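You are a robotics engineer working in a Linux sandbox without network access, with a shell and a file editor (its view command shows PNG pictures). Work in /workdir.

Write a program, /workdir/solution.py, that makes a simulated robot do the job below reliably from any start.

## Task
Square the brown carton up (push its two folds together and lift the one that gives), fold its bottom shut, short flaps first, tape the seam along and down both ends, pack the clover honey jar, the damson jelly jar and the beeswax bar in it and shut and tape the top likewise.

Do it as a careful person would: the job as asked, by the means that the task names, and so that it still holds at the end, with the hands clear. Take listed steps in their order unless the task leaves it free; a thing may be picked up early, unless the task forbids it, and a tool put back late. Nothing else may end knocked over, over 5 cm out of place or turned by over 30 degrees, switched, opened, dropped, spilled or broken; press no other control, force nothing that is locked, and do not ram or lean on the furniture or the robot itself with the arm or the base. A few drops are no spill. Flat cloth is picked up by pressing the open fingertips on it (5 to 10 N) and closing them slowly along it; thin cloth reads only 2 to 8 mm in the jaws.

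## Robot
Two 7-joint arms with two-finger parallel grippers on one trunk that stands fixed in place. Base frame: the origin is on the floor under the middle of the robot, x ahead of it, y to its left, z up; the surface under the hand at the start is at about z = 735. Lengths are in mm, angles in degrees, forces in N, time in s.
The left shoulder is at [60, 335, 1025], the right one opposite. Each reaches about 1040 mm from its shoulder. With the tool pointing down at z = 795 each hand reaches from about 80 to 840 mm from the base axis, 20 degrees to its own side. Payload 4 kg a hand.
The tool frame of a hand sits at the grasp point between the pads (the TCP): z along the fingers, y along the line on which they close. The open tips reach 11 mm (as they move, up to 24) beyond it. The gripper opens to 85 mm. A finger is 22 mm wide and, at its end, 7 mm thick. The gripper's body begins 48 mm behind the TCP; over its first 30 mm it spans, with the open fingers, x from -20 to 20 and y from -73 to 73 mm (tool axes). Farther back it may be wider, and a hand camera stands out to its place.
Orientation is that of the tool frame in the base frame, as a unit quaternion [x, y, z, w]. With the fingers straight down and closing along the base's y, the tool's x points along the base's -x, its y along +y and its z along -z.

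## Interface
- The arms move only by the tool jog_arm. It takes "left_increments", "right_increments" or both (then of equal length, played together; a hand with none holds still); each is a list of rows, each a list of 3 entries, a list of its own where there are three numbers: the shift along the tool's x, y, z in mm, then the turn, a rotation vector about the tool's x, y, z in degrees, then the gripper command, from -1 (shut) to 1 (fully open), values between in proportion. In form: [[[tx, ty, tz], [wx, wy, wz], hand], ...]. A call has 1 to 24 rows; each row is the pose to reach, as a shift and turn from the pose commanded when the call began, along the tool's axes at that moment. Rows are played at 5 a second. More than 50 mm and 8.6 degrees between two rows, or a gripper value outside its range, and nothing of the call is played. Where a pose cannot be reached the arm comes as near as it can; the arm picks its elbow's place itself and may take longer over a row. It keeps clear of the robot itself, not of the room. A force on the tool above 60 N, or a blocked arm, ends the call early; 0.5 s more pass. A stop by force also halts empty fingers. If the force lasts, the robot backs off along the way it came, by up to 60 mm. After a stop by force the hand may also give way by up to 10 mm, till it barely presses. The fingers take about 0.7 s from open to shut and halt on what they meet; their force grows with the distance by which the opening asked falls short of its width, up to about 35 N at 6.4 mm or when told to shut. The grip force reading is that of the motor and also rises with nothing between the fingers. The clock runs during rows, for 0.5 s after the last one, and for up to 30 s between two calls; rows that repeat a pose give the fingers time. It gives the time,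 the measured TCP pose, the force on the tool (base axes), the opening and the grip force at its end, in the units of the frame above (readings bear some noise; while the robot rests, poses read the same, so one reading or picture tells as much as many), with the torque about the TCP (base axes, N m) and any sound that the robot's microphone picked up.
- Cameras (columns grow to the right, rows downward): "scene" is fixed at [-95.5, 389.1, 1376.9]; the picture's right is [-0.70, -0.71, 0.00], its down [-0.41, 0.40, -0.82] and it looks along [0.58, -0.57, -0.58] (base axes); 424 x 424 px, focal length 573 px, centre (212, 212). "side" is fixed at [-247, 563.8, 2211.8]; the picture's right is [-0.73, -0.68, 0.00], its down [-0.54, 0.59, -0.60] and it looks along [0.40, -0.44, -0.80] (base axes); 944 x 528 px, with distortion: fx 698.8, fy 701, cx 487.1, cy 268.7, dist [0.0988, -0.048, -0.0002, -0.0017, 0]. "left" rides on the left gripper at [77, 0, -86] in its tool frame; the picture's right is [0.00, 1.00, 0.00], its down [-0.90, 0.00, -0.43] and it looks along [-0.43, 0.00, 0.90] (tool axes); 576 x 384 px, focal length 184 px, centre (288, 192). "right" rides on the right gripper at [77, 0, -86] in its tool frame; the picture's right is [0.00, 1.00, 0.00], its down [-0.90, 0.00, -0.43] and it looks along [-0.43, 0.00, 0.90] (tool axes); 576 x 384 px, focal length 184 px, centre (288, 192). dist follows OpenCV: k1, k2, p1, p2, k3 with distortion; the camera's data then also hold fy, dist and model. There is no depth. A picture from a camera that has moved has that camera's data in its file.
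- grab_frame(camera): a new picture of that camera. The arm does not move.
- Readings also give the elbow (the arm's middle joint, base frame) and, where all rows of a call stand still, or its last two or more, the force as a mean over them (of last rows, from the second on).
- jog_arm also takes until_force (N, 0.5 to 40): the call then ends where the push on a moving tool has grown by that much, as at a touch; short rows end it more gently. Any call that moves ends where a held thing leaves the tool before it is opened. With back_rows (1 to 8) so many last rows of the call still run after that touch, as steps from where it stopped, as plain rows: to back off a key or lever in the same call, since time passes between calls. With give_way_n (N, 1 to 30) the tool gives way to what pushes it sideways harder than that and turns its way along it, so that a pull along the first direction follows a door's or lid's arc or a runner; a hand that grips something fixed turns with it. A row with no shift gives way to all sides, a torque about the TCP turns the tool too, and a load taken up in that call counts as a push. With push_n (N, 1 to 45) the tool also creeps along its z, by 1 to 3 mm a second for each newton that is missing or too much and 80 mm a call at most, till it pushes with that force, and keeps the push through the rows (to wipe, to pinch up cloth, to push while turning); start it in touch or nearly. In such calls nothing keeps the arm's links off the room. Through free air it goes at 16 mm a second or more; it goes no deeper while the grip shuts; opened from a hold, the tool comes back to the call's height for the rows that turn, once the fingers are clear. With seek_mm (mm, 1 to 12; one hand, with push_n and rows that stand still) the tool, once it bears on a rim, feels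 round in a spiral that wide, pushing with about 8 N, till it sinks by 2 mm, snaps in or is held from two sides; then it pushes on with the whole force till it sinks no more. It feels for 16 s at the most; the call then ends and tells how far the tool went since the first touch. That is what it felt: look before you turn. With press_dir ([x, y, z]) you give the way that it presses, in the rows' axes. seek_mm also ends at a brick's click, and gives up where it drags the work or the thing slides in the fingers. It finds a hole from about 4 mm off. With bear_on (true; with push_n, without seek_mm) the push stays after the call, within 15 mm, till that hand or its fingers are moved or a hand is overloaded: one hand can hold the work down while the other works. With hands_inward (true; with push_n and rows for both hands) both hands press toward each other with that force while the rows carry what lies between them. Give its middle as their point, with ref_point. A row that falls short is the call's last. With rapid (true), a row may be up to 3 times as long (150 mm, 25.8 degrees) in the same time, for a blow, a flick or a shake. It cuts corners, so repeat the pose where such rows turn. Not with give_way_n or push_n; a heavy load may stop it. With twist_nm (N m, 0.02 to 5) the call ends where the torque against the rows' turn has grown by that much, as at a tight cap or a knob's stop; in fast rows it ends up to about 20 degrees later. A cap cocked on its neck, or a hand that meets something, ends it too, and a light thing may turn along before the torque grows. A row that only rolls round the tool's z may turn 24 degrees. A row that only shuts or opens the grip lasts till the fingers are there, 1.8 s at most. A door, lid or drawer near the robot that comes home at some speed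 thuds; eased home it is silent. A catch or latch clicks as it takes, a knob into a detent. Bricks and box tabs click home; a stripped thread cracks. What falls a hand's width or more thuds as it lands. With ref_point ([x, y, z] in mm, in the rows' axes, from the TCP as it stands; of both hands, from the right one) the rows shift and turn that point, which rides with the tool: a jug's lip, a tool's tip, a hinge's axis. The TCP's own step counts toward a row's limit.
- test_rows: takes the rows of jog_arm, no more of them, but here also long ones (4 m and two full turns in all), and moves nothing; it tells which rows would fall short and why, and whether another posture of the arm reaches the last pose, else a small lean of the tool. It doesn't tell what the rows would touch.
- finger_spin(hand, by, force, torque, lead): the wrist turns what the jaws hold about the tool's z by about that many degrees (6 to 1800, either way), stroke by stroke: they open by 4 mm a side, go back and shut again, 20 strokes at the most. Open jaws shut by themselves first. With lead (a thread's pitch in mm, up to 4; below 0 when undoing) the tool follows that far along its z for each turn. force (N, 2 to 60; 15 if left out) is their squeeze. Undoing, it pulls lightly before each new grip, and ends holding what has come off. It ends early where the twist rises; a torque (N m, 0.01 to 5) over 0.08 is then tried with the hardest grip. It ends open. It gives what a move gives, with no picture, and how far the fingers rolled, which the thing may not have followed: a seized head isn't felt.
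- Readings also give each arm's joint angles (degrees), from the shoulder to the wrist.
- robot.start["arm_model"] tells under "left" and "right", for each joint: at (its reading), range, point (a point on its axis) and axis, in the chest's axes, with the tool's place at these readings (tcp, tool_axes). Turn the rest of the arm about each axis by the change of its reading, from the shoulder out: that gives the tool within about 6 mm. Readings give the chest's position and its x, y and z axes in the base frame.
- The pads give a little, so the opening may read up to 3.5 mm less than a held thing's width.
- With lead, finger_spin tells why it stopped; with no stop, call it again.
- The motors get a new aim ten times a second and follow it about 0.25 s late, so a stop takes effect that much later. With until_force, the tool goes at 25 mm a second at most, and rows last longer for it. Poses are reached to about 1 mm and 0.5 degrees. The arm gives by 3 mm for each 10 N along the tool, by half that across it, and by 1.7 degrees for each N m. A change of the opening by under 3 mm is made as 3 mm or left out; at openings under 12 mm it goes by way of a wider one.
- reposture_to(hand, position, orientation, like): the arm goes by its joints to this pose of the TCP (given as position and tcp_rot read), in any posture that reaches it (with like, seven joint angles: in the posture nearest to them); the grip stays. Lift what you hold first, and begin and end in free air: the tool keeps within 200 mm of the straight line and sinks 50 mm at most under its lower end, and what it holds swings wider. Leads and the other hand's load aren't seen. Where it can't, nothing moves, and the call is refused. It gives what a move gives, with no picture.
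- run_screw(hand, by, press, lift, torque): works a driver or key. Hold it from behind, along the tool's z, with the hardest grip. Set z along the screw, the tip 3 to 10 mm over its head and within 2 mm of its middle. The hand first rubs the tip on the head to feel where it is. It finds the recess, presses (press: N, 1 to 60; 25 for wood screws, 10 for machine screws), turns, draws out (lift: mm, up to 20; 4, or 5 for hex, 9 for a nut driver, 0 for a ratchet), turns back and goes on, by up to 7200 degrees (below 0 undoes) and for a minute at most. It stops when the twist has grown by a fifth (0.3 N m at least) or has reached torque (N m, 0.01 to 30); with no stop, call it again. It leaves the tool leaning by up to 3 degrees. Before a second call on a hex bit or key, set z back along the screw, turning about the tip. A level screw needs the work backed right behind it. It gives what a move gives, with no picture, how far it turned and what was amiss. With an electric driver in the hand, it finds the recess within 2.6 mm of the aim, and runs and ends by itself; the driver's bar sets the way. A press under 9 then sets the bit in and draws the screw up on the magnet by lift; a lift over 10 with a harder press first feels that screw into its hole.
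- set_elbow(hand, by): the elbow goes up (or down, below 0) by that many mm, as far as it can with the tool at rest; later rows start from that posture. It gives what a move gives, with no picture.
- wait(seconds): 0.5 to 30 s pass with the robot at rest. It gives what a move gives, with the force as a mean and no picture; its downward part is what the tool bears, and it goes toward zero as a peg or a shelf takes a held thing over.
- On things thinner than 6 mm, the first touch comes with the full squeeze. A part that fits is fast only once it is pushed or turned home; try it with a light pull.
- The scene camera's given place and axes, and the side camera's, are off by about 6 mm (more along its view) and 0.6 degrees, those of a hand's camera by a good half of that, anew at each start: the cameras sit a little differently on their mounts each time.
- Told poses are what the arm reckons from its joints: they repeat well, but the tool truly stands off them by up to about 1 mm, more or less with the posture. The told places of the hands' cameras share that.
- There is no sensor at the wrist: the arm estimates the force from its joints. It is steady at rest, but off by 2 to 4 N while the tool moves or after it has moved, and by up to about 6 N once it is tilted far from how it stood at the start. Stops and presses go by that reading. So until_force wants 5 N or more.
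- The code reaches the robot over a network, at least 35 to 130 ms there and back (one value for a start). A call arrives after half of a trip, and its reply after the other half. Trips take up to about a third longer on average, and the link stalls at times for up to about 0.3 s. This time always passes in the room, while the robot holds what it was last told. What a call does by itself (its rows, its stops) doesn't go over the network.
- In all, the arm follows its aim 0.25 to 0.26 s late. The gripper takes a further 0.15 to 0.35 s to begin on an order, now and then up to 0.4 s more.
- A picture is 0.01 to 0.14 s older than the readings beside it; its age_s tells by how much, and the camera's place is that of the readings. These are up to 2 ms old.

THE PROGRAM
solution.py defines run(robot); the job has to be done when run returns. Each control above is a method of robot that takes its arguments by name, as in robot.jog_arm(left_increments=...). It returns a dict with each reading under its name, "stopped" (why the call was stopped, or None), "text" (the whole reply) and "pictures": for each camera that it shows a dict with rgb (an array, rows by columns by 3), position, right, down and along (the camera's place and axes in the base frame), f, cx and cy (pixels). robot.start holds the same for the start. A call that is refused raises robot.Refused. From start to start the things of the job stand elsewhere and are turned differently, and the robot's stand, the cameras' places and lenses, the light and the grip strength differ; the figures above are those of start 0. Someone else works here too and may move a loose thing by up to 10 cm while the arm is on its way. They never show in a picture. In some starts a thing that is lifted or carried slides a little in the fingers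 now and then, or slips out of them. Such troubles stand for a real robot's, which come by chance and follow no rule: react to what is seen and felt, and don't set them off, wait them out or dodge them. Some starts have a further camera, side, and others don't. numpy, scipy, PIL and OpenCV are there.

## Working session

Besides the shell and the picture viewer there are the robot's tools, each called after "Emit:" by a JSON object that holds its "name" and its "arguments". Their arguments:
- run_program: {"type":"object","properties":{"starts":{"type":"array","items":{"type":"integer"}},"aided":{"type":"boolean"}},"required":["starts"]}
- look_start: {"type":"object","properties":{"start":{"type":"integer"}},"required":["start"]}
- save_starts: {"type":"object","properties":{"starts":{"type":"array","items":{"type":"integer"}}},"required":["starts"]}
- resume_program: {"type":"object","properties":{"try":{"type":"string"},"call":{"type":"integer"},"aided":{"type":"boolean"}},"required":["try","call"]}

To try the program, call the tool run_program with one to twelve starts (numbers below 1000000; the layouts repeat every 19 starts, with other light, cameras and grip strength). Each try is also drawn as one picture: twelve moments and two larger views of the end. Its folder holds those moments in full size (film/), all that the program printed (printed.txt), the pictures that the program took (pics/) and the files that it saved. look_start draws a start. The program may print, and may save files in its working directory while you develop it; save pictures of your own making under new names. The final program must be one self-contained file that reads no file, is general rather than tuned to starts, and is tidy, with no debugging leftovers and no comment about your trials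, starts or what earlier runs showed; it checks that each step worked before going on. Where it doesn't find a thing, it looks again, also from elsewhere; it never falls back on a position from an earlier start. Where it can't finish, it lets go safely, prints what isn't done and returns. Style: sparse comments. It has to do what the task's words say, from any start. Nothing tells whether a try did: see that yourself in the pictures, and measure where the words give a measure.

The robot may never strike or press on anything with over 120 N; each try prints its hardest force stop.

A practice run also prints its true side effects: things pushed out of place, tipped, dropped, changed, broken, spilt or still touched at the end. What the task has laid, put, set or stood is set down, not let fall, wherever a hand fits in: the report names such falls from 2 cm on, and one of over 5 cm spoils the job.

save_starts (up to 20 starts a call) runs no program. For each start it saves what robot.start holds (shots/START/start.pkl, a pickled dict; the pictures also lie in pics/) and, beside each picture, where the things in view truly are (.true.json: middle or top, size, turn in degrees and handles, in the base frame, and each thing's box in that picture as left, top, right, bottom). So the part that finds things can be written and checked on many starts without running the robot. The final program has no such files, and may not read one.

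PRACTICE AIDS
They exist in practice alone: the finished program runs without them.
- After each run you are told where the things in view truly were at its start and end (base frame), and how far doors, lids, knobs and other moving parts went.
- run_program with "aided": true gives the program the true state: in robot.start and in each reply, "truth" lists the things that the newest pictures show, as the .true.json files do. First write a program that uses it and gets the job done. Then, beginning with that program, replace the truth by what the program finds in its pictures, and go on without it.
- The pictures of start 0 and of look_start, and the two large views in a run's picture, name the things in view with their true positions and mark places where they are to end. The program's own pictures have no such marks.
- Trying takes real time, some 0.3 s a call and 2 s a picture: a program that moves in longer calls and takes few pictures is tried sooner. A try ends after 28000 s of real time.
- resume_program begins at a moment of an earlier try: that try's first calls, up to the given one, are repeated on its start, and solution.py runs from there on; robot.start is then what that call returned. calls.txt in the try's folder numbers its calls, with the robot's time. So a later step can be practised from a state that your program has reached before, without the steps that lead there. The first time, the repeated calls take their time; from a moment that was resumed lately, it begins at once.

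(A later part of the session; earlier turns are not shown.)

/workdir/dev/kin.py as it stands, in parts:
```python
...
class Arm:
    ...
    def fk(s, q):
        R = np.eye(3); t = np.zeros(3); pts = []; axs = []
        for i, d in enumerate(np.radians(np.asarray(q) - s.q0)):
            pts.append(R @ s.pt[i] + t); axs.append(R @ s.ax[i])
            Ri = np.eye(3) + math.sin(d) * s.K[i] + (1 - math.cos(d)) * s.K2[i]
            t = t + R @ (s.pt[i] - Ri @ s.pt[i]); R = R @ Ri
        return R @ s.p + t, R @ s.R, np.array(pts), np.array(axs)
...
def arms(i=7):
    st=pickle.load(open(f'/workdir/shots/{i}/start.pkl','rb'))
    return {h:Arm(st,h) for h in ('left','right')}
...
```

```bash
cd /workdir/dev; cat plan.py; cat kin.py; cat sm.sh tl.sh
```

```text
FOOTPRINTS = {
    FLAT: [(rectangle(-128, 128, -186, 188), 13)],
    GUN: [(np.vstack([circle(*ROLL, ROLL_RADIUS), circle(*ROLLER, 16), [(-46, -30), (-46, 28)]]), 60),
          (rectangle(-153, -23, -29, -6), 45)],
    BAR: [(rectangle(-43, 43, -21, 21), 25)],
    CLOVER: [(circle(0, 0, 27), 67)], DAMSON: [(circle(0, 0, 27), 67)]}
WIDTH = {CLOVER: 54., DAMSON: 54., BAR: 42., GUN: 22.}
# Where each thing goes along the carton, how the hand leans to fit in there, and how high it grips.
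SLOTS = {CLOVER: (75., -20., 52.), DAMSON: (-75., 40., 52.), BAR: (0., 15., 28.)}
GUN_GRIP, GUN_LEAN, GUN_HEIGHT = (-44., -17.3), 45., TABLE + 29


def footprint(name, frame):
    """Points round a thing, at the height of its top."""
    points = []
    for outline, height in FOOTPRINTS[name]:
        hull = cv2.convexHull(np.float32(outline))[:, 0]
        for a, b in zip(hull, np.roll(hull, -1, axis=0)):
            points.append(prism(np.linspace(a, b, math.ceil(norm(b - a) / 8), endpoint=False), TABLE + height))
    return frame.place(np.vstack(points))


def hand_balls(pose):
    """The hand and wrist as balls: x, y, z and radius."""
    half = pose.gap / 2
    balls = [(0, 0, z, 45) for z in (-90, -130, -180, -240, -300)] + [(-42, 0, -102, 22)]
    for side in (-1, 1):
        balls += [(0, side * (half + 1), 2, 11), (0, side * (half + 7), -18, 13), (0, side * (42 + half / 4), -45, 21),
                  (0, side * 45, -72, 21), (80, side * 18, -99, 24)]
    balls = np.array(balls, float)
    return np.column_stack([pose.p + balls[:, :3] @ pose.R.T, balls[:, 3]])


def load_balls(name, frame, lift=0.):
    return np.column_stack([prism(footprint(name, frame)[:, :2], TABLE + lift), np.zeros(len(footprint(name, frame)))])


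def clearance(balls, obstacles):
    """The least distance from balls to posts that stand on the table; below them it counts sideways."""
    above = np.maximum(balls[:, 2:3] - obstacles[:, 2], 0)
    return (np.hypot(cdist(balls[:, :2], obstacles[:, :2]), above) - balls[:, 3:]).min()


def gun_grip(gun, lean, z=0., gap=55.):
    return Pose(gun(*GUN_GRIP, GUN_HEIGHT + z), gun.tool(180, lean, 180), gap)


def clasp(h, frame, height, roll=0., squeeze=0., gap=85., lean=58., skew=0.):
    """A hand's fingertips on an end wall, with the carton rolled about its long axis."""
    side = SIDE[h]
    R = rot(Y, roll - 72) @ tool(side * 90, lean, side * 90)
    point = frame(0, side * (END + 11 * abs(R[1, 0]) - squeeze), height - side * skew * sin(roll))
    return tip_at(point, frame.R @ R, gap)


class Bench:
    """The table top as surveyed: its near edge, what stands fixed on it or ends it, and the loose things."""

    def __init__(self, views, things):
        self.things = things
        cell = 5.
        xs, ys = np.arange(110, 900, cell), np.arange(-950, 650, cell)
        grid = np.stack(np.broadcast_arrays(xs[:, None], ys, TABLE), axis=-1)
        bare, plain = (np.uint8(np.max([view.sample(mask(view), view.project(grid)) for view in views], axis=0) > .6)
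                       for mask in (View.table, View.plain))
        covered = np.zeros_like(bare)
        for name, frame in things.items():
            for outline, _ in FOOTPRINTS[name]:
                cells = (frame.place(prism(outline, 0))[:, :2] - (xs[0], ys[0])) / cell
                cv2.fillPoly(covered, [cv2.convexHull(np.int32(np.rint(cells[:, ::-1])))], 1)
        middle = (ys > -700) & (ys < 400) & (covered == 0)
        share = (bare * middle).sum(axis=1) / middle.sum(axis=1)
        self.edge = xs[(share < .55) & (xs < 420)].max(initial=130) + cell
        free = bare | cv2.dilate(covered, np.ones((3, 3)))
        free[xs < self.edge + 15] = free[(xs[:, None] < 500) & (abs(ys + 150) < 600) & (plain == 0)] = 1
        _, labels, stats, _ = cv2.connectedComponentsWithStats(cv2.morphologyEx(1 - free, cv2.MORPH_OPEN, np.ones((3, 3))))
        self.blocked = (labels > 0) & (stats[labels, cv2.CC_STAT_AREA] > 100)
        self.corner, self.cell = np.array([xs[0], ys[0]]), cell
        shell = self.blocked & (cv2.erode(np.uint8(self.blocked), np.ones((3, 3))) == 0)
        inner = self.blocked & (cv2.erode(np.uint8(self.blocked), np.ones((41, 41))) == 0)
        inner[np.arange(len(xs)) % 4 > 0] = inner[:, np.arange(len(ys)) % 4 > 0] = False
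        self.fixed = prism(grid[shell | inner][:, :2], TABLE + 270)
        ahead = self.fixed[(abs(self.fixed[:, 1] + 275) < 205) & (self.fixed[:, 0] > 480), 0]
        self.work = Frame(min(max(445, self.edge + 122), ahead.min(initial=900) - 139), -205, 25)
        self.halfway = Frame(self.work.x, self.work.y - 45, 12)
        self.swept = np.vstack([hand_balls(clasp(LEFT, frame, height, 0, -22)) for frame, height in
                                ((self.work.turned(-25), ON_SIDE - 22), (self.halfway, ON_SIDE), (self.work, ON_FLAPS))])

    def obstacles(self, *but):
        return np.vstack([self.fixed] + [footprint(name, frame) for name, frame in self.things.items() if name not in but])

    def bears(self, frame):
        """Whether a place lies well on the table."""
        i, j = np.int32((frame.origin[:2] - self.corner) / self.cell)
        return frame.x > self.edge + 45 and not self.blocked[i, j]

    def grasp(self, name, frame, leans=()):
        """The best pose to take a jar or the bar in, by default leaning as for packing, and how much room that has."""
        obstacles, height = self.obstacles(name), TABLE + SLOTS[name][2]
        turns = [t for t in frame.yaw + np.arange(-2, 3) * 180 if -15 <= t <= 310] if name == BAR else range(0, 301, 15)

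        def rated(turn, lean):
            pose = Pose(frame(0, 0, height), tool(turn, lean, turn), 85. if name != BAR else 70.)
            room = min(clearance(hand_balls(pose), obstacles), 25) - strain(LEFT, pose) - strain(LEFT, pose.shifted(Z * 200))
            return room - abs(turn - 100) / 50 - abs(lean) / 8, pose, room
        return max((rated(turn, lean) for turn in turns for lean in leans or SLOTS[name][1:2]),
                   key=lambda option: option[0])[1:]

    def in_the_way(self, name, frame, margin=0.):
        points = footprint(name, frame)
        on_work = (points[:, 1] < 60 + margin) & (points[:, 0] < self.work.x + 145 + margin)
        return on_work.any() or clearance(self.swept, points) < 20 + margin

    def aside(self, name, pose):
        """A roomy place left of the work for a thing held in a pose, and how high to carry it there."""
        frame, obstacles = self.things[name], self.obstacles(name)
        others = [other for key, other in self.things.items() if key != name and key in GOODS]

        def rated(goal):
            room = clearance(np.array([[goal.x, goal.y, TABLE, 0]]), obstacles)
            shortage = max(0, 85 - room) + sum(max(0, 125 - goal.distance(other)) for other in others)
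            return 6 * (shortage + strain(LEFT, pose.shifted(goal.origin - frame.origin))) + goal.distance(frame)

        def way_room(goal, lift):
            balls = np.vstack([hand_balls(pose.shifted(Z * lift)), load_balls(name, frame, lift)])
            steps = np.linspace(0, 1, 2 + int(goal.distance(frame) / 12))
            return [clearance(balls + np.r_[(goal.origin - frame.origin) * k, 0], obstacles) for k in steps]
        goals = [Frame(x, y, frame.yaw) for x in range(280, 621, 20) for y in range(115, 400, 20)]
        goals = sorted((goal for goal in goals if self.bears(goal) and not self.in_the_way(name, goal, 10)), key=rated)
        goals = [goal for goal in goals[:60] if self.grasp(name, goal)[1] > 15]
        for lift in (20, 85):
            for goal in goals:
                room = way_room(goal, lift)
                if rated(goal) < rated(goals[0]) + 150 and min(room) > min(6, room[0] - 1):
                    return goal, lift
        raise Trouble(f'no place was found for the {name}')

    def gun_stand(self):
        """The nearest place where the gun is out of the way and can be taken from behind."""
        gun, obstacles = self.things[GUN], self.obstacles(GUN, FLAT)

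        def rated(goal):
            grip = gun_grip(goal, GUN_LEAN)
            room = clearance(np.vstack([load_balls(GUN, goal), hand_balls(grip)]), obstacles)
            shortage = max(0, 20 - room) + strain(RIGHT, grip) + max(0, self.edge + 110 - goal.x)
            return 10 * shortage + goal.distance(gun) + 2 * abs(wrap(goal.yaw - gun.yaw))
        return min((Frame(x, y, yaw) for x in range(440, 541, 20) for y in (-620, -640) for yaw in (5, 15, 25)), key=rated)

    def flat_way(self, flat, goal):
        """Frames along which the flat carton slides to a goal with the most room."""
        obstacles = self.obstacles(FLAT)

        def way(back, moved, turned):
            middle = flat.toward(goal, moved)
            middle = Frame(middle.x - back, middle.y, flat.toward(goal, turned).yaw)
            return [a.toward(b, k) for a, b in ((flat, middle), (middle, goal)) for k in (.25, .5, .75, 1)]

        def rated(option):
            frames = way(*option)
            room = [clearance(load_balls(FLAT, frame), obstacles) - max(0, self.edge + 60 - frame.x) for frame in frames]
            return sum(min(r, 15) for r in room) + 5 * min(min(room), 8) - option[0] / 10 - 3 * abs(option[1] - option[2])
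        return way(*max(((b, m, t) for b in (0, 25, 50, 90) for m in (.1, .5, .9) for t in (.1, .5, .9)), key=rated))
import numpy as np, math, pickle
from scipy.spatial.transform import Rotation as Rot
def skew(a): return np.array([[0,-a[2],a[1]],[a[2],0,-a[0]],[-a[1],a[0],0.]])
class Arm:
    def __init__(s, start, h):
        m = start['arm_model'][h]
        o = np.array(start['chest position']); A = np.array(start['chest axes']).T
        s.q0 = np.array(m['at']); s.lim = np.array(m['range'])
        s.pt = np.array(m['point']) @ A.T + o
        ax = np.array(m['axis']) @ A.T; s.ax = ax/np.linalg.norm(ax,axis=1)[:,None]
        s.K = [skew(a) for a in s.ax]; s.K2=[k@k for k in s.K]
        s.p = A @ np.array(m['tcp']) + o
        s.R = Rot.from_matrix(A @ np.array(m['tool_axes']).T).as_matrix()
    def fk(s, q):
        R = np.eye(3); t = np.zeros(3); pts = []; axs = []
        for i, d in enumerate(np.radians(np.asarray(q) - s.q0)):
            pts.append(R @ s.pt[i] + t); axs.append(R @ s.ax[i])
            Ri = np.eye(3) + math.sin(d) * s.K[i] + (1 - math.cos(d)) * s.K2[i]
            t = t + R @ (s.pt[i] - Ri @ s.pt[i]); R = R @ Ri
        return R @ s.p + t, R @ s.R, np.array(pts), np.array(axs)
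    def ik(s, p, R, q, it=60, pref=None, margin=2):
        q = np.array(q, float)
        for k in range(it):
            pc, Rc, pts, axs = s.fk(q)
            e = np.r_[(p - pc) / 300, Rot.from_matrix(R @ Rc.T).as_rotvec()]
            if np.linalg.norm(e) < 1e-3 and (pref is None or k>20): break
            J = np.vstack([np.cross(axs, pc - pts).T / 300, axs.T])
            free=np.ones(7)
            for _ in range(3):
                Jf=J*free
                Ji = Jf.T @ np.linalg.inv(Jf @ Jf.T + 1e-3 * np.eye(6))
                dq = Ji @ e
                if pref is not None and k<it-8: dq += free*((np.eye(7) - Ji @ Jf) @ (np.radians(pref - q) * .15*free))
                dq = np.degrees(dq); dq *= min(1, 20 / (np.abs(dq).max() + 1e-9))
                bad=((q+dq<s.lim[:,0]+margin)&(q<=s.lim[:,0]+margin+1e-6))|((q+dq>s.lim[:,1]-margin)&(q>=s.lim[:,1]-margin-1e-6))
                if not (bad&(free>0)).any(): break
                free[bad]=0
            q = np.clip(q + dq, s.lim[:, 0] + margin, s.lim[:, 1] - margin)
        pc, Rc, pts, axs = s.fk(q)
        return q, np.linalg.norm(p - pc) + 5 * math.degrees(Rot.from_matrix(R @ Rc.T).magnitude())
    def all_ik(s, p, R, n=30, seed=0):
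        rng=np.random.default_rng(seed); out=[]
        for i in range(n):
            q=s.q0 if i==0 else rng.uniform(s.lim[:,0]*.7,s.lim[:,1]*.7)
            q,e=s.ik(p,R,q)
            if e<2: out.append(q)
        return out
def arms(i=7):
    st=pickle.load(open(f'/workdir/shots/{i}/start.pkl','rb'))
    return {h:Arm(st,h) for h in ('left','right')}
if __name__=='__main__':
    np.set_printoptions(precision=1, suppress=True, linewidth=200)
    A=arms()
    print(A['right'].fk([-17.4, 49.2, -63.6, 81.8, 67.6, 60.0, 122.3])[0], [696.8, -201.0, 957.0])
    for h in A:
        p,R,pts,axs=A[h].fk(np.zeros(7)); print(h,p,R,pts,axs,sep='\n')
#!/bin/bash
# summary of runs: sm.sh 052 053
for p in "$@"; do for r in /workdir/runs/$p*; do echo "== $(basename $r): $(grep -v '^real' $r/printed.txt | tr '\n' ';' | cut -c1-600) $(grep real $r/printed.txt)"
grep -E "TAPE|NOTE|odd" $r/log.txt | sed -E 's/np.float64//g; s/ t=[0-9.]+//; s/^ +//' | cut -c1-200; done; done
#!/bin/bash
# tape log of newest (or given) run
r=$(ls -d /workdir/runs/${1:-}* | tail -1)
grep -A1 -E "^\[(missing|upA|half|mid|endtop|wallB|cut|back|TAPE|odd)" $r/log.txt | grep -v "^--" | sed -E 's/np.float64//g; s/ t=[0-9.]+ n=[0-9]+//; s/^ +r \[[^]]*\] lag \[[^]]*\]//; s/  +/ /g' | paste - - | cut -c1-190
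```

```bash
cd /workdir/dev; cat see.py
```

```text
# The carton, measured from the middle of its walls.
HALF_LENGTH, HALF_WIDTH, CARD = 110., 75., 3.5
SHORT_HINGE, LONG_HINGE, SHORT_FLAP, LONG_FLAP = 47., 50.5, 76., 77.
END, FLANK, RIM = HALF_LENGTH + CARD, HALF_WIDTH + CARD, LONG_HINGE + LONG_FLAP
LID = LONG_HINGE + CARD / 2
ON_FLAPS, ON_SIDE, UPRIGHT = TABLE + 126.5, TABLE + FLANK, TABLE + 52.5
FLAT_END, SLOT = HALF_LENGTH + HALF_WIDTH, HALF_LENGTH - HALF_WIDTH

# The tape gun: x from handle to roller, y toward the roll.
ROLL, ROLL_RADIUS = (36.1, 9.6), 54.4
ROLLER, ROLLER_RADIUS = (141., -51.3), 13.
TAIL = 56.

CLOVER, DAMSON, BAR = 'clover honey jar', 'damson jelly jar', 'beeswax bar'
FLAT, CARTON, GUN = 'flat carton', 'carton', 'tape gun'
GOODS = (CLOVER, DAMSON, BAR)
WARMTH, REDNESS, YELLOWNESS = np.array([(1, 0, -1), (1, 0, 0), (.5, .5, -1)], np.float32)


def rectangle(x0, x1, y0, y1):
    return np.array([(x0, y0), (x1, y0), (x1, y1), (x0, y1)], float)


def circle(x, y, radius):
    return np.array([(x + radius * cos(a), y + radius * sin(a)) for a in range(0, 360, 15)])


def prism(polygon, *heights):
    return np.vstack([np.column_stack([polygon, np.full(len(polygon), z)]) for z in heights])


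class Shape:
    """Convex parts, each an outline with a top and perhaps a foot, and the colour in which their edges show."""
    folds, give = (0.,), .01

    def __init__(self, colour, period, *parts, skews=(0.,)):
        self.colour, self.period, self.skews = colour, period, skews
        self.outlines = [part[0] for part in parts]
        self.top = parts[0][1]
        self.parts = [prism(*part) for part in parts]
        self.radius = max(np.linalg.norm(outline, axis=1).max() for outline in self.outlines)

    def at(self, frame):
        return [frame.place(part) for part in self.parts]

    def border(self, frame, step=8.):
        """Points along the outline of the top, and the inward normals there."""
        points, inward = [], []
        for outline in self.outlines:
            corners = frame.place(prism(outline, self.top))
            for a, b in zip(corners, np.roll(corners, -1, axis=0)):
                shares = np.linspace(0, 1, 2 * math.ceil(norm(b - a) / step) + 1)[1::2]
                points += [a + k * (b - a) for k in shares]
                inward += [unit((a[1] - b[1], b[0] - a[0]))] * len(shares)
        return np.array(points), np.array(inward)


class Folded(Shape):
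    """The carton with its upper short flaps folded in, and the long ones at the frame's angles."""
    folds, give = range(36, 91, 6), 2.

    def __init__(self, height):
        super().__init__(WARMTH, 180, (rectangle(-FLANK, FLANK, -END, END), height + LID))
        self.hinge = height + LONG_HINGE
        self.parts = [np.vstack([prism(rectangle(-FLANK, FLANK, -HALF_LENGTH, HALF_LENGTH), self.hinge + 1),
                                 prism(rectangle(-HALF_WIDTH, HALF_WIDTH, -END, END), height + SHORT_HINGE, TABLE + 2)])]

    def at(self, frame):
        flaps = [[(side * (HALF_WIDTH + CARD * cos(a) - r * sin(a)), y, self.hinge + CARD * sin(a) + r * cos(a))
                  for r in (12, LONG_FLAP) for y in (-108, 108)] for side, a in zip((-1, 1), frame.folds)]
        return [frame.place(part) for part in self.parts + flaps]


def jar(foot):
    return Shape(REDNESS, 1, (circle(0, 0, 26.9), foot + 67))


def bar(foot):
    return Shape(YELLOWNESS, 180, (rectangle(-42.5, 42.5, -21.2, 21.2), foot + 25, foot + 1))


def carton(top, near=-FLANK, far=FLANK, **options):
    return Shape(WARMTH, 180, (rectangle(near, far, -END, END), top, TABLE + 2), **options)


SHEET = Shape(WARMTH, 180, (rectangle(-127, 127, -FLAT_END, FLAT_END), TABLE + 11))
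SHAPES = {
    FLAT: Shape(WARMTH, 360, (rectangle(-127.7, 127.7, -183, SLOT), TABLE + 14, TABLE + 11),
                (rectangle(-126.1, 126.1, SLOT, 183.4), TABLE + 9, TABLE + 3),
                (rectangle(-50, 50, -184.3, 187.1), TABLE + 9, TABLE + 3)),
    GUN: Shape(WARMTH, 360, (circle(*ROLL, ROLL_RADIUS), TABLE + 56, TABLE + 5),
               (rectangle(-152.8, -23.6, -28.1, -6.5), TABLE + 43.5, TABLE + 15.4)),
    BAR: bar(TABLE), CLOVER: jar(TABLE), DAMSON: jar(TABLE)}
TUBE = carton(ON_FLAPS + RIM - 2, skews=(0., -12., -24., -36., -48., 12.))
ON_ITS_SIDE, OPEN_BOX = carton(ON_SIDE + FLANK, -RIM, LID + 2), carton(UPRIGHT + RIM - 2)
BOTTOM_UP, SHUT_BOX = Folded(ON_FLAPS), Folded(UPRIGHT)


Edges = namedtuple('Edges', 'weights normals pixels seen whole')


class View:
    """A hand camera's picture; mount is how far that camera sits off its told place (mm and degrees)."""
    FINGERS = np.array([(0, 384), (60, 290), (150, 250), (198, 216), (232, 216), (226, 262), (212, 300), (236, 318)])

    def __init__(self, picture, mount, gap=85.):
        self.rgb = np.asarray(picture['rgb'], np.float32)
        self.place = np.array(picture['position'], float)
        self.axes = np.array([picture[k] for k in ('right', 'down', 'along')], float)
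        self.f, self.centre = picture['f'], np.array([picture['cx'], picture['cy']]) - .5
        self.mount = mount
        self.clear = np.zeros(self.rgb.shape[:2], np.float32)
        self.clear[3:-3, 3:-3] = 1
        half = self.FINGERS if gap > 78 else self.FINGERS[:4]
        hand = np.vstack([half, (half * (-1, 1) + (2 * self.centre[0], 0))[::-1]])
        cv2.fillPoly(self.clear, [hand.astype(np.int32)], 0)

    def project(self, points):
        p = (points - self.place) @ self.axes.T - self.mount[:3]
        p = p + np.cross(p, np.radians(self.mount[3:]))
        return self.centre + self.f * p[..., :2] / np.maximum(p[..., 2:], 1.)

    @staticmethod
    def sample(image, pixels):
        flat = pixels.astype(np.float32).reshape(len(pixels), -1, 2)
        return cv2.remap(image, flat, None, cv2.INTER_LINEAR).reshape(pixels.shape[:-1] + image.shape[2:])

    def colours(self, points):
        pixels = self.project(points)
        return self.sample(self.rgb, pixels)[self.sample(self.clear, pixels) > .99]

    def table(self):
        """Which pixels have the table's blue."""
        red, green, blue = cv2.split(cv2.GaussianBlur(self.rgb, (0, 0), .8))
        tint = (blue - red) / (blue + red + 20)
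        usual = np.median(tint[(tint > .07) & (self.clear > 0)])
        return ((tint > .55 * usual) & (blue > green) & (green > red)).astype(np.float32) * self.clear

    def plain(self):
        """Which pixels are neither hidden nor washed out."""
        return (self.rgb.min(axis=2) < 200) * self.clear

    def silhouette(self, parts):
        """Points on the outline of convex parts, as weights on their corners, with outward normals."""
        corners = self.project(np.vstack(parts)).astype(np.float32)
        first = np.cumsum([0] + [len(part) for part in parts])
        hulls = [a + cv2.convexHull(corners[a:b], returnPoints=False)[:, 0] for a, b in zip(first, first[1:])]
        weights, normals = [], []
        for hull in hulls:
            for i, j in zip(hull, np.roll(hull, -1)):
                edge = corners[j] - corners[i]
                count = min(60, round(norm(edge) / 3))
                for k in (np.arange(count) + .5) / max(count, 1):
                    pixel = (corners[i] + k * edge).tolist()
                    if all(other is hull or cv2.pointPolygonTest(corners[other], pixel, True) < -1.5 for other in hulls):
                        weights.append(np.bincount([i, j], [1 - k, k], len(corners)))
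                        normals.append(unit((edge[1], -edge[0])))
        return np.reshape(weights, (-1, len(corners))), np.reshape(normals, (-1, 2))

    def edges(self, parts, colour, reach):
        """Looks across the outline for the place where the colour ends."""
        weights, normals = self.silhouette(parts)
        pixels = self.project(weights @ np.vstack(parts))
        seen = self.sample(self.clear, pixels) > .99 if len(pixels) else np.zeros(0, bool)
        weights, normals, pixels = weights[seen], normals[seen], pixels[seen]
        if not seen.any():
            return Edges(weights, normals, pixels, 0, len(seen))
        steps = np.arange(-reach - 1, reach + 1.1, .25)
        image = cv2.GaussianBlur(self.rgb @ colour, (0, 0), .7)
        profile = self.sample(image, pixels[:, None] + steps[:, None] * normals[:, None])
        fall, steps = profile[:, :-6] - profile[:, 6:], steps[3:-3]
        best = np.argmax(fall * np.exp(-(steps / (2 * reach)) ** 2), axis=1)
        strength = fall[np.arange(len(fall)), best]
        share = np.maximum(fall - .6 * strength[:, None], 0) * (abs(steps - steps[best][:, None]) < 1.6) + 1e-9
        found = (strength > 7) & (best > 0) & (best < len(steps) - 1)
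        pixels = pixels + normals * (share @ steps / share.sum(axis=1))[:, None]
        return Edges(weights[found], normals[found], pixels[found], seen.sum(), len(seen))


def fit(views, things, reaches=(5, 3, 2), mounts=()):
    """Fits things, each a shape and its rough frame, to the edges in the views; also the mounts, if given.

    Each frame that is returned tells which share of its outline was seen, and which share of that fits.
    """
    prior = np.concatenate([(f.x, f.y, f.yaw, f.skew, *f.folds) for _, f in things] + [np.zeros(6 * len(mounts))])
    spread = np.concatenate([(30, 30, 10, 15 if len(shape.skews) > 1 else shape.give, 10, 10)
                             for shape, _ in things] + [(2, 2, 8, .25, .25, .25)] * len(mounts))
    split = 6 * len(things)
    numbers = np.concatenate([prior[:split], *mounts])

    def unpack(numbers):
        for mount, values in zip(mounts, numbers[split:].reshape(-1, 6)):
            mount[:] = values
        return [Frame(*values) for values in numbers[:split].reshape(-1, 6)]

    def misses(numbers):
        corners = [np.vstack(shape.at(frame)) for (shape, _), frame in zip(things, unpack(numbers))]
        return [np.concatenate([((view.project(edge.weights @ points) - edge.pixels) * edge.normals).sum(axis=1)
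                                for view, edge in zip(views, row)]) for points, row in zip(corners, edges)]

    def errors(numbers):
        off, soft = np.concatenate(misses(numbers)), .2 * reach
        return np.r_[np.sign(off) * np.sqrt(np.log1p((off / soft) ** 2)) * soft, (numbers - prior) / spread * .6]
    for reach in reaches:
        edges = [[view.edges(shape.at(frame), shape.colour, reach) for view in views]
                 for (shape, _), frame in zip(things, unpack(numbers))]
        numbers = least_squares(errors, numbers, x_scale=spread, max_nfev=10).x
    frames = unpack(numbers)
    for frame, off, row in zip(frames, misses(numbers), edges):
        seen = sum(edge.seen for edge in row)
        frame.seen = seen / max(1, sum(edge.whole for edge in row))
        frame.fits = (abs(off) < 1.5).sum() / max(1, seen)
    return frames


def search(views, shape, near, reach, yaws=None, count=1, cell=3.):
    """The likeliest places of a shape within reach of a frame, each with a score of up to 1."""
    margin = int(shape.radius * (1.25 if len(shape.skews) > 1 else 1) / cell) + 2
    span = int(reach / cell) + margin
    xs, ys = (middle + cell * np.arange(-span, span + 1) for middle in (near.x, near.y))
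    grid = np.stack(np.broadcast_arrays(xs[:, None], ys, shape.top), axis=-1)
    slope, votes = np.zeros((2, len(xs), len(ys)), np.float32), .3
    for view in views:
        pixels = view.project(grid)
        clear = cv2.erode(view.sample(view.clear, pixels), np.ones((5, 5))) > .99
        steep = np.array(np.gradient(cv2.GaussianBlur(view.sample(view.rgb @ shape.colour, pixels), (0, 0), 1.2)))
        slope += steep / np.maximum(np.hypot(*steep), 6) * clear
        votes = votes + clear
    slope /= np.float32(votes)
    if yaws is None:
        yaws = np.arange(-shape.period / 2, shape.period / 2, math.degrees(2 * cell / shape.radius))
    poses = [Frame(0, 0, yaw, skew) for yaw in yaws for skew in shape.skews]
    rows, columns = len(xs) - 2 * margin, len(ys) - 2 * margin
    best, which = np.full((rows, columns), -1.), np.zeros((rows, columns), int)
    for k, pose in enumerate(poses):
        points, inward = shape.border(pose, 3 * cell)
        score = sum(a * slope[0, i:i + rows, j:j + columns] + b * slope[1, i:i + rows, j:j + columns] for (i, j), (a, b)
                    in zip(np.int32(np.rint(points[:, :2] / cell)) + margin, np.float32(inward))) / len(points)
        which[score > best] = k
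        best = np.maximum(best, score)
    places = []
    for _ in range(count):
        i, j = np.unravel_index(best.argmax(), best.shape)
        places.append(Frame(xs[i + margin], ys[j + margin], poses[which[i, j]].yaw, poses[which[i, j]].skew))
        places[-1].score = best[i, j]
        cv2.circle(best, (int(j), int(i)), int(40 / cell), -1, -1)
    return places


def colour_at(views, points):
    """The mean colour that the views show at some points."""
    samples = np.vstack([view.colours(points) for view in views])
    return samples.mean(axis=0) if len(samples) > 2 else np.full(3, np.nan)


def patch(frame, xs, ys, zs):
    return frame.place(np.stack(np.meshgrid(xs, ys, zs), axis=-1).reshape(-1, 3))


def slot_to_left(views, sheet):
    """Turns the flat carton's frame so that the slot between its flaps lies at positive y."""
    across = np.r_[-115:-60:6, 65:120:6]

    def darkest(side):
        levels = [colour_at([view], patch(sheet, across, y, TABLE + 12)).sum() for view in views
                  for y in side * SLOT + np.arange(-14, 15, 2)]
        levels = np.reshape(levels, (len(views), -1))
        return sum(np.median(row) - row.min() for row in levels if not np.isnan(row).any())
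    return sheet if darkest(1) >= darkest(-1) else sheet.turned(-180 * np.sign(sheet.yaw or 1))


def tape_share(views, box, places):
    """At which share of some places (y, z) round the carton's middle the views show tape."""
    def tint(view, xs, y, z):
        red, _, blue = colour_at([view], patch(box, xs, y, z))
        return (red - blue) / (red + blue + 20)

    def shows(view, y, z):
        card = tint(view, np.r_[-54:-35:3, 36:55:3], y, z)
        return all(tint(view, side * np.arange(7, 16, 2), y, z) > card + .04 for side in (-1, 1))
    return np.mean([any(shows(view, y, z) for view in views) for y, z in places])


def looks_like(name, views, frame, top):
    """Tells things with like outlines apart by the colour of their tops."""
    middle = Frame(*frame(*ROLL)[:2]) if name == GUN else frame
    red, green, blue = colour_at(views, patch(middle, *[np.linspace(-16, 16, 17)] * 2, top))
    if name == BAR:
        return green - blue > 1.5 * (red - green) + 10
    if name == GUN:
        return red > green + 50
    if name == DAMSON:
        return red > green + 1 and red + blue > 2 * green + 7
    return name != CLOVER or red - 1 <= green < blue + 10


def find(views, name, shape, near, reach, yaws=None):
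    """Where the views show a thing within reach of a frame, or None."""
    large = shape.radius > 100
    outline = SHEET if name == FLAT else shape
    for place in search(views, outline, near, reach, yaws, *((2, 4.) if large else (4, 3.))):
        if place.score > (.25 if large else .5):
            place = slot_to_left(views, place) if name == FLAT else place
            place = max((Frame(place.x, place.y, place.yaw, place.skew, fold, fold) for fold in shape.folds),
                        key=lambda f: sum(len(view.edges(shape.at(f), shape.colour, 4).pixels) for view in views))
            frame, = fit(views, [(shape, place)], (7, 4, 2) if large else (4, 2))
            if frame.fits > .5 and looks_like(name, views, frame, shape.top):
                return frame
    return None
```

```bash
cd /workdir/runs; awk '/STEP tape the top/,0' 053_start2/log.txt | grep -v find | cut -c1-220 | head -70
```

```text
[STEP tape the top #11] t=770.9 n=359
   ST53 btf=53 ftf=53 lbf=90 ltf=89 lw=88 rtf=89 | box [ 411. -207.  787.] 24.3 | brown [480, -172, 787] -66 90 | clover [379, -139, 775] 20 0 | damson [441, -276, 775] 67 0 | beeswax [410, -208, 754] 114 0 | red [541, -
   ST54 bbf=90 btf=53 fbf=90 ftf=53 lbf=90 ltf=89 lw=88 rbf=90 rtf=89 | box [ 411. -207.  787.] 24.3 | brown [480, -172, 787] -66 90 | clover [379, -139, 775] 20 0 | damson [441, -276, 775] 67 0 | beeswax [410, -208, 754
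   ST55 btf=53 ftf=53 lbf=90 ltf=89 lw=88 rtf=89 | box [ 411. -207.  787.] 24.3 | brown [480, -172, 787] -66 90 | clover [379, -139, 775] 20 0 | damson [441, -276, 775] 67 0 | beeswax [410, -208, 754] 114 0 | red [541, -
   ST56 btf=53 ftf=53 lbf=90 ltf=89 lw=88 rbf=90 rtf=89 | box [ 411. -207.  787.] 24.3 | brown [480, -172, 787] -66 90 | clover [379, -139, 775] 20 0 | damson [441, -276, 775] 67 0 | beeswax [410, -208, 754] 114 0 | red 
[again tape gun 1.3 0.84 0.75] t=790.4 n=371
   r [ 508.  -673.1  864.9] lag [0.8 0.1 0.9] F [ 1.1  0.5 -0.1] T [-0.3  0.2  0.3] 85.0 -84 54 -42 93 -20 37 100
[gripped] t=799.2 n=374
   r [ 507.5 -673.3  764.6] lag [ 0.3 -0.1  0.6] F [ 2.5 -1.1  2.6] T [-0.   0.6  0.4] 22.0 -84 65 -41 94 -18 28 106
[straddle] t=809.2 n=379
   l [ 374.  -125.9  859.7] lag [ 1.2 -1.6  7.5] F [-3.3  1.9 14.2] T [ 0.2 -0.3  0.3] 61.2 37 34 -16 122 10 -15 7
[missing 0.6 free [-0.6  0.7] aim [-119.5  -56. ] roller [   0.  -126.   -57.8]] t=822.2 n=384 rip
   r [ 512.  -436.5  921.5] lag [ 1.1 -2.9  1.3] F [ 2.9 -5.2 -4. ] T [-0.7 -0.2  0.5] 22.0 -84 94 -108 108 63 62 170
[upA roller [  -0.7 -126.1  -14.3]] t=824.6 n=385 snap rip rip
   r [ 511.3 -436.7  965.2] lag [ 0.4 -3.1  1. ] F [ 3.  -3.6 -5.3] T [-0.8 -0.2  0.2] 22.0 -84 90 -112 106 59 64 168
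[missing 1.0 free [-0.6  0.7] aim [-100.     7.5] roller [  0.6 -97.6  12.2]] t=835.4 n=388 rip
   r [ 472.4 -346.3 1031.4] lag [0.6 0.2 4. ] F [ 0.4 -1.5  5.5] T [0.4 0.3 0.4] 22.0 -83 64 -119 126 70 53 145
[missing -0.1 free [-0.6  0.7] aim [-100.     6.4] roller [  0.6 -97.8  12.2]] t=836.2 n=389
   r [ 472.  -346.4 1031.5] lag [0.2 0.1 5.2] F [ 1.4 -1.3  6. ] T [0.4 0.3 0.3] 22.0 -83 64 -119 126 71 53 145
[half roller [  1.3 -25.8  12. ]] t=840.1 n=390 rip rip rip
   r [ 426.1 -242.2 1039.1] lag [0.8 0.6 5.7] F [ 1.7 -2.4 10.3] T [-0.2  0.2  0.4] 22.0 -76 40 -125 137 80 49 114
[mid roller [ 1.5 39.1 11.8]] t=851.0 n=394 rip rip
   r [ 391.1 -164.7 1039.3] lag [0.4 0.9 5.4] F [ 1.5 -1.  11.3] T [-0.3  0.1  0.2] 22.0 -67 20 -128 137 78 48 99
[endtop roller [  1.  100.8  11.7]] t=854.3 n=395 rip rip
   r [ 353.9  -82.5 1036. ] lag [ 0.5 -0.   4.6] F [ 1.7 -2.4 11.5] T [-0.8 -0.2  0.3] 22.0 -59 -2 -128 130 66 47 97
   NOTE ["right hand out of reach, approached as far as the arm can: row 7 (row 7: the arm would meet the robot's body; short by 10.0 mm and 3.0 degrees)"]
[trouble] t=862.2 n=397
   l [ 461.2 -156.1  864.9] lag [-0.2  0.1  9.4] F [-3.2  3.  16.9] T [ 0.5 -0.2 -0. ] 0.0 6 65 -63 78 29 47 54
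   r [311.6  11.3 995.6] lag [0. 0. 0.] F [ 0.9 -0.2 -1.6] T [0.1 0.5 0.4] 22.0 -79 -29 -162 113 59 66 99
   ST57 bbf=90 btf=90 fbf=90 ftf=90 lbf=90 ltf=90 lw=88 rbf=90 rtf=90 | box [ 411. -207.  787.] 24.3 | brown [480, -172, 787] -66 90 | clover [379, -139, 775] 20 0 | damson [441, -276, 775] 66 0 | beeswax [410, -208, 754
Traceback (most recent call last):
  File "solution.py", line 1398, in persist
    step(attempt)
    ~~~~^^^^^^^^^
  File "solution.py", line 1287, in seal
    hands.tape(box, height, pose.R.T @ gun.R, roller, attempt)
    ~~~~~~~~~~^^^^^^^^^^^^^^^^^^^^^^^^^^^^^^^^^^^^^^^^^^^^^^^^
  File "solution.py", line 1000, in tape
    self.go(RIGHT, gun(131, 5, -52), gun(131, 2, -52), gun(131, -1, -52), turn=4)
    ~~~~~~~^^^^^^^^^^^^^^^^^^^^^^^^^^^^^^^^^^^^^^^^^^^^^^^^^^^^^^^^^^^^^^^^^^^^^^
  File "solution.py", line 265, in go
    self.move({h: way}, **options)
    ~~~~~~~~~^^^^^^^^^^^^^^^^^^^^^
  File "solution.py", line 262, in move
    raise Trouble(stopped)
<run_path>.Trouble: the right hand is out of reach

   NOTE ['right hand out of reach, approached as far as the arm can: row 13 (row 13: joint 4 at its end (1 is at the shoulder); short by 5.0 mm and 1.0 degrees)']
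[trouble] t=876.5 n=404 rip
   l [ 470.6  129.1 1063.9] lag [ 0.6 -0.9 -1.1] F [0.8 0.8 1.5] T [-0.1  0.1 -0. ] 85.0 -9 32 -61 77 27 87 40
   r [ 374.4 -206.5 1021.5] lag [0. 0. 0.] F [ 0.4 -0.1 -2.8] T [-0.   0.1  0.4] 22.0 -26 26 -112 145 80 82 29
   ST58 bbf=90 btf=90 fbf=90 ftf=90 lbf=90 ltf=90 lw=88 rtf=90 | box [ 433.  -253.5  787. ] 19.3 | brown [505, -225, 787] -71 90 | clover [407, -183, 775] 15 0 | damson [457, -325, 775] 61 0 | beeswax [432, -254, 754] 10
Traceback (most recent call last):
  File "solution.py", line 1404, in persist
    self.recover()
    ~~~~~~~~~~~~^^
  File "solution.py", line 1374, in recover
    self.put_back()
    ~~~~~~~~~~~~~^^
  File "solution.py", line 1180, in put_back
    hands.go(h, Pose(pose.p, pose.R).at_height(SAFE - 20), Pose(pose.p + Z * 30), step=25, turn=6)
    ~~~~~~~~^^^^^^^^^^^^^^^^^^^^^^^^^^^^^^^^^^^^^^^^^^^^^^^^^^^^^^^^^^^^^^^^^^^^^^^^^^^^^^^^^^^^^^
  File "solution.py", line 265, in go
    self.move({h: way}, **options)
    ~~~~~~~~~^^^^^^^^^^^^^^^^^^^^^
  File "solution.py", line 262, in move
    raise Trouble(stopped)
<run_path>.Trouble: the right hand is out of reach

   ST59 ftf=90 ltf=90 lw=88 rtf=90 | box [ 433.  -253.5  787. ] 19.3 | brown [505, -225, 787] -71 90 | clover [407, -183, 775] 15 0 | damson [457, -325, 775] 61 0 | beeswax [432, -254, 754] 109 0 | red [416, -198, 926] 7
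```

```bash
cd /workdir/runs; for r in 052_start15 053_start14 053_start2 053_start9 053_start12; do echo "== $r"; grep -A1 -E "^\[(gripped|upA|half|mid|endtop|wallB|back)" $r/log.txt | grep -v "^--" | sed -E 's/np.float64//g; s/ t=[0-9.]+ n=[0-9]+.*//; s/ lag .* T \[[^]]*\]//; s/  +/ /g; s/roller.*//' | paste - - | grep " r " | cut -c1-120; done
```

```text
== 052_start15
[gripped]	 r [ 417.1 -592.4 763.9] 21.9 -52 44 -23 106 28 35 32
[gripped]	 r [ 428.3 -655.1 763.8] 22.4 -81 56 -20 105 -51 37 141
[upA 	 r [ 561.9 -427.2 1038.7] 22.4 -72 85 -120 92 57 73 168
[half 	 r [ 465.4 -239.2 1113.1] 22.4 -70 45 -128 121 70 61 132
[mid 	 r [ 426.1 -164. 1113.5] 22.4 -64 30 -130 124 70 60 119
[endtop 	 r [ 384.5 -83.7 1110.1] 22.4 -55 10 -126 120 64 58 114
[wallB 	 r [333.8 15.5 998.7] 22.4 -80 -31 -160 114 64 64 103
[back 	 r [ 565.4 -430.4 1168.8] 23.1 -74 63 -122 85 54 75 175
[gripped]	 r [ 427.7 -655.7 765.2] 21.9 -90 60 -34 104 -33 30 126
[upA 	 r [ 543.7 -436.3 964.7] 21.9 -80 88 -109 102 58 61 169
[half 	 r [ 459.7 -242. 1038.9] 21.9 -72 38 -117 133 82 46 115
[mid 	 r [ 425.7 -164.2 1039.3] 21.9 -60 20 -115 134 81 46 100
[endtop 	 r [ 389. -80.8 1035.9] 21.9 -51 -8 -108 127 62 35 105
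[wallB 	 r [345. 21.9 925.4] 21.9 -90 -41 -171 112 67 66 91
[back 	 r [ 546.2 -440.2 1096.3] 22.8 -82 65 -116 100 56 63 171
[gripped]	 r [ 426.3 -657.2 764.4] 21.9 -66 54 -41 96 45 49 31
== 053_start14
[gripped]	 r [ 348.8 -636.1 764.8] 22.0 -79 50 -2 124 -85 44 172
[upA 	 r [ 557.2 -426.6 1038.4] 22.0 -73 85 -120 93 57 73 167
[half 	 r [ 462.7 -240.3 1112.1] 22.0 -71 45 -128 122 70 60 132
[mid 	 r [ 423.7 -165.1 1112.6] 22.0 -65 29 -130 124 69 59 120
[endtop 	 r [ 381.8 -83.9 1109.4] 22.0 -58 10 -129 120 63 58 113
[wallB 	 r [ 332.5 14.5 1000. ] 22.0 -80 -31 -161 113 63 65 103
[back 	 r [ 561.5 -432.2 1170. ] 22.4 -74 63 -122 86 54 75 174
[gripped]	 r [ 348.6 -635.3 764.5] 22.0 -84 50 -9 124 -84 38 171
[upA 	 r [ 544. -434.7 964.9] 22.0 -80 89 -111 103 61 63 168
[half 	 r [ 461.3 -241.7 1037.7] 22.0 -68 42 -117 133 84 51 114
[mid 	 r [ 426.7 -163.7 1037.8] 22.0 -54 24 -113 134 83 51 98
[endtop 	 r [ 390.4 -81. 1034.3] 22.0 0 13 -76 127 76 60 90
[wallB 	 r [346.5 20.7 925.9] 22.0 61 49 -40 111 80 97 80
[back 	 r [ 547.1 -441.1 1095.1] 22.8 93 -61 67 102 50 58 175
== 053_start2
[gripped]	 r [ 449.6 -587.2 763.8] 22.0 -46 45 -20 102 24 37 17
[gripped]	 r [ 507.3 -674.1 765.2] 22.0 -85 66 -44 94 -12 28 100
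[upA 	 r [ 523.6 -430.5 1038.7] 22.0 -78 85 -120 98 55 72 166
[half 	 r [ 429.2 -241.7 1113.9] 22.0 -77 43 -135 125 66 60 131
[mid 	 r [ 391. -165.8 1114.3] 22.0 -74 27 -141 126 65 59 118
[endtop 	 r [ 350.2 -84.7 1111.2] 22.0 -69 10 -145 122 60 61 111
[wallB 	 r [301.5 12.1 999. ] 22.0 -84 -30 -172 114 63 72 99
[back 	 r [ 526.5 -434.9 1171.4] 22.4 -73 69 -134 90 62 84 166
[gripped]	 r [ 507.5 -673.3 764.6] 22.0 -84 65 -41 94 -18 28 106
[upA 	 r [ 511.3 -436.7 965.2] 22.0 -84 90 -112 106 59 64 168
[half 	 r [ 426.1 -242.2 1039.1] 22.0 -76 40 -125 137 80 49 114
[mid 	 r [ 391.1 -164.7 1039.3] 22.0 -67 20 -128 137 78 48 99
[endtop 	 r [ 353.9 -82.5 1036. ] 22.0 -59 -2 -128 130 66 47 97
== 053_start9
[gripped]	 r [ 424.3 -623.9 764.3] 22.0 -50 45 -17 101 20 37 11
[gripped]	 r [ 422.7 -668.8 764.7] 22.0 -85 55 -23 110 -64 29 147
[upA 	 r [ 563.1 -425.9 1038.5] 22.0 -72 85 -120 92 57 73 168
[half 	 r [ 466.2 -239. 1112.7] 22.0 -69 46 -128 121 71 62 132
[mid 	 r [ 426.2 -162.7 1113.4] 22.0 -62 31 -129 124 70 61 119
[endtop 	 r [ 384.7 -83. 1110. ] 22.0 -54 10 -126 120 64 58 114
[wallB 	 r [333.6 15.8 999.5] 22.0 -80 -31 -161 114 64 64 103
[back 	 r [ 566.7 -430.3 1169.2] 22.3 -74 63 -121 85 54 75 176
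[gripped]	 r [ 423.1 -669.2 764.6] 22.0 -81 54 -17 110 -68 34 150
[upA 	 r [ 542.5 -436.6 964.6] 22.0 -80 89 -111 103 60 62 168
[half 	 r [ 459.9 -241.7 1039. ] 22.0 -69 41 -117 133 84 50 114
[mid 	 r [ 427.1 -164. 1039.2] 22.0 -55 23 -114 134 82 50 99
[endtop 	 r [ 390.6 -80.4 1035.8] 22.0 -48 -12 -101 127 56 32 110
== 053_start12
[gripped]	 r [ 476.3 -480.6 764. ] 21.8 -37 45 -25 106 30 36 18
[gripped]	 r [ 470.6 -654.6 764.4] 21.8 -80 58 -27 101 -46 32 131
[upA 	 r [ 560.5 -425.4 1038.5] 21.8 -72 86 -120 93 57 73 167
[half 	 r [ 465.9 -240.2 1111.7] 21.8 -70 46 -128 122 71 61 132
[mid 	 r [ 426.6 -165.4 1111.9] 21.8 -64 30 -130 124 71 60 118
[endtop 	 r [ 385. -84.6 1109. ] 21.8 -54 10 -126 120 65 58 113
[wallB 	 r [335.8 9.9 999. ] 22.6 -77 -31 -157 115 63 62 103
[back 	 r [ 565.4 -431.8 1169.5] 23.0 -74 62 -121 85 53 74 176
[gripped]	 r [ 470.7 -654.4 764.2] 21.8 -54 52 -26 89 29 46 41
```

```bash
cd /workdir/dev; cat > w1.py <<'EOF'
from kin import *
np.set_printoptions(precision=0, suppress=True, linewidth=200)
A=arms()['right']
print(A.lim.T)
p,R,pts,axs=A.fk(np.zeros(7)); print(pts, axs.round(2)*100)
for q in [(-80,89,-111,103,61,63,168),(-68,42,-117,133,84,51,114),(-54,24,-113,134,83,51,98),(0,13,-76,127,76,60,90),(61,49,-40,111,80,97,80),(93,-61,67,102,50,58,175),
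  (-51,-8,-108,127,62,35,105),(-90,-41,-171,112,67,66,91),(-79,-29,-162,113,59,66,99),(-80,-31,-160,114,64,64,103),(-55,26,-57,81,22,84,88)]:
    p,R,pts,axs=A.fk(q); print(q,'tcp',p,'elbow',pts[3],'wrist',pts[5])
EOF
python w1.py
```

```text
[[-175. -126. -175.    2. -175. -117. -175.]
 [ 175.  126.  175.  145.  175.  117.  175.]]
[[  60. -330.  896.]
 [  60. -335. 1025.]
 [  60. -342. 1235.]
 [  60. -335. 1445.]
 [  60. -329. 1654.]
 [  60. -329. 1760.]
 [  60. -329. 1927.]] [[   0.    0.  100.]
 [  -0.  100.    0.]
 [  -0.    0. -100.]
 [  -0.  100.    0.]
 [   0.    0. -100.]
 [  -0.  100.    0.]
 [  -0.    0. -100.]]
(-80, 89, -111, 103, 61, 63, 168) tcp [ 542. -437.  963.] elbow [ 120. -747. 1038.] wrist [ 386. -625. 1152.]
(-68, 42, -117, 133, 84, 51, 114) tcp [ 463. -239. 1038.] elbow [ 151. -593. 1341.] wrist [ 253. -308. 1255.]
(-54, 24, -113, 134, 83, 51, 98) tcp [ 430. -167. 1037.] elbow [ 146. -472. 1411.] wrist [ 210. -210. 1250.]
(0, 13, -76, 127, 76, 60, 90) tcp [ 392.  -76. 1037.] elbow [ 149. -340. 1436.] wrist [ 159.  -95. 1239.]
(61, 49, -40, 111, 80, 97, 80) tcp [347.  22. 924.] elbow [ 219.  -58. 1304.] wrist [  78.   88. 1063.]
(93, -61, 67, 102, 50, 58, 175) tcp [ 550. -443. 1097.] elbow [  89. -694. 1234.] wrist [ 363. -561. 1312.]
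(-51, -8, -108, 127, 62, 35, 105) tcp [ 390.  -76. 1038.] elbow [   9. -288. 1440.] wrist [ 157.  -95. 1241.]
(-90, -41, -171, 112, 67, 66, 91) tcp [350.  15. 928.] elbow [  42.  -53. 1341.] wrist [  81.   88. 1063.]
(-79, -29, -162, 113, 59, 66, 99) tcp [314.   8. 999.] elbow [   3. -131. 1392.] wrist [  50.   64. 1150.]
(-80, -31, -160, 114, 64, 64, 103) tcp [ 340.   10. 1000.] elbow [   5. -118. 1384.] wrist [  66.   63. 1134.]
(-55, 26, -57, 81, 22, 84, 88) tcp [ 472. -470. 1068.] elbow [ 156. -482. 1405.] wrist [ 469. -468. 1378.]
```

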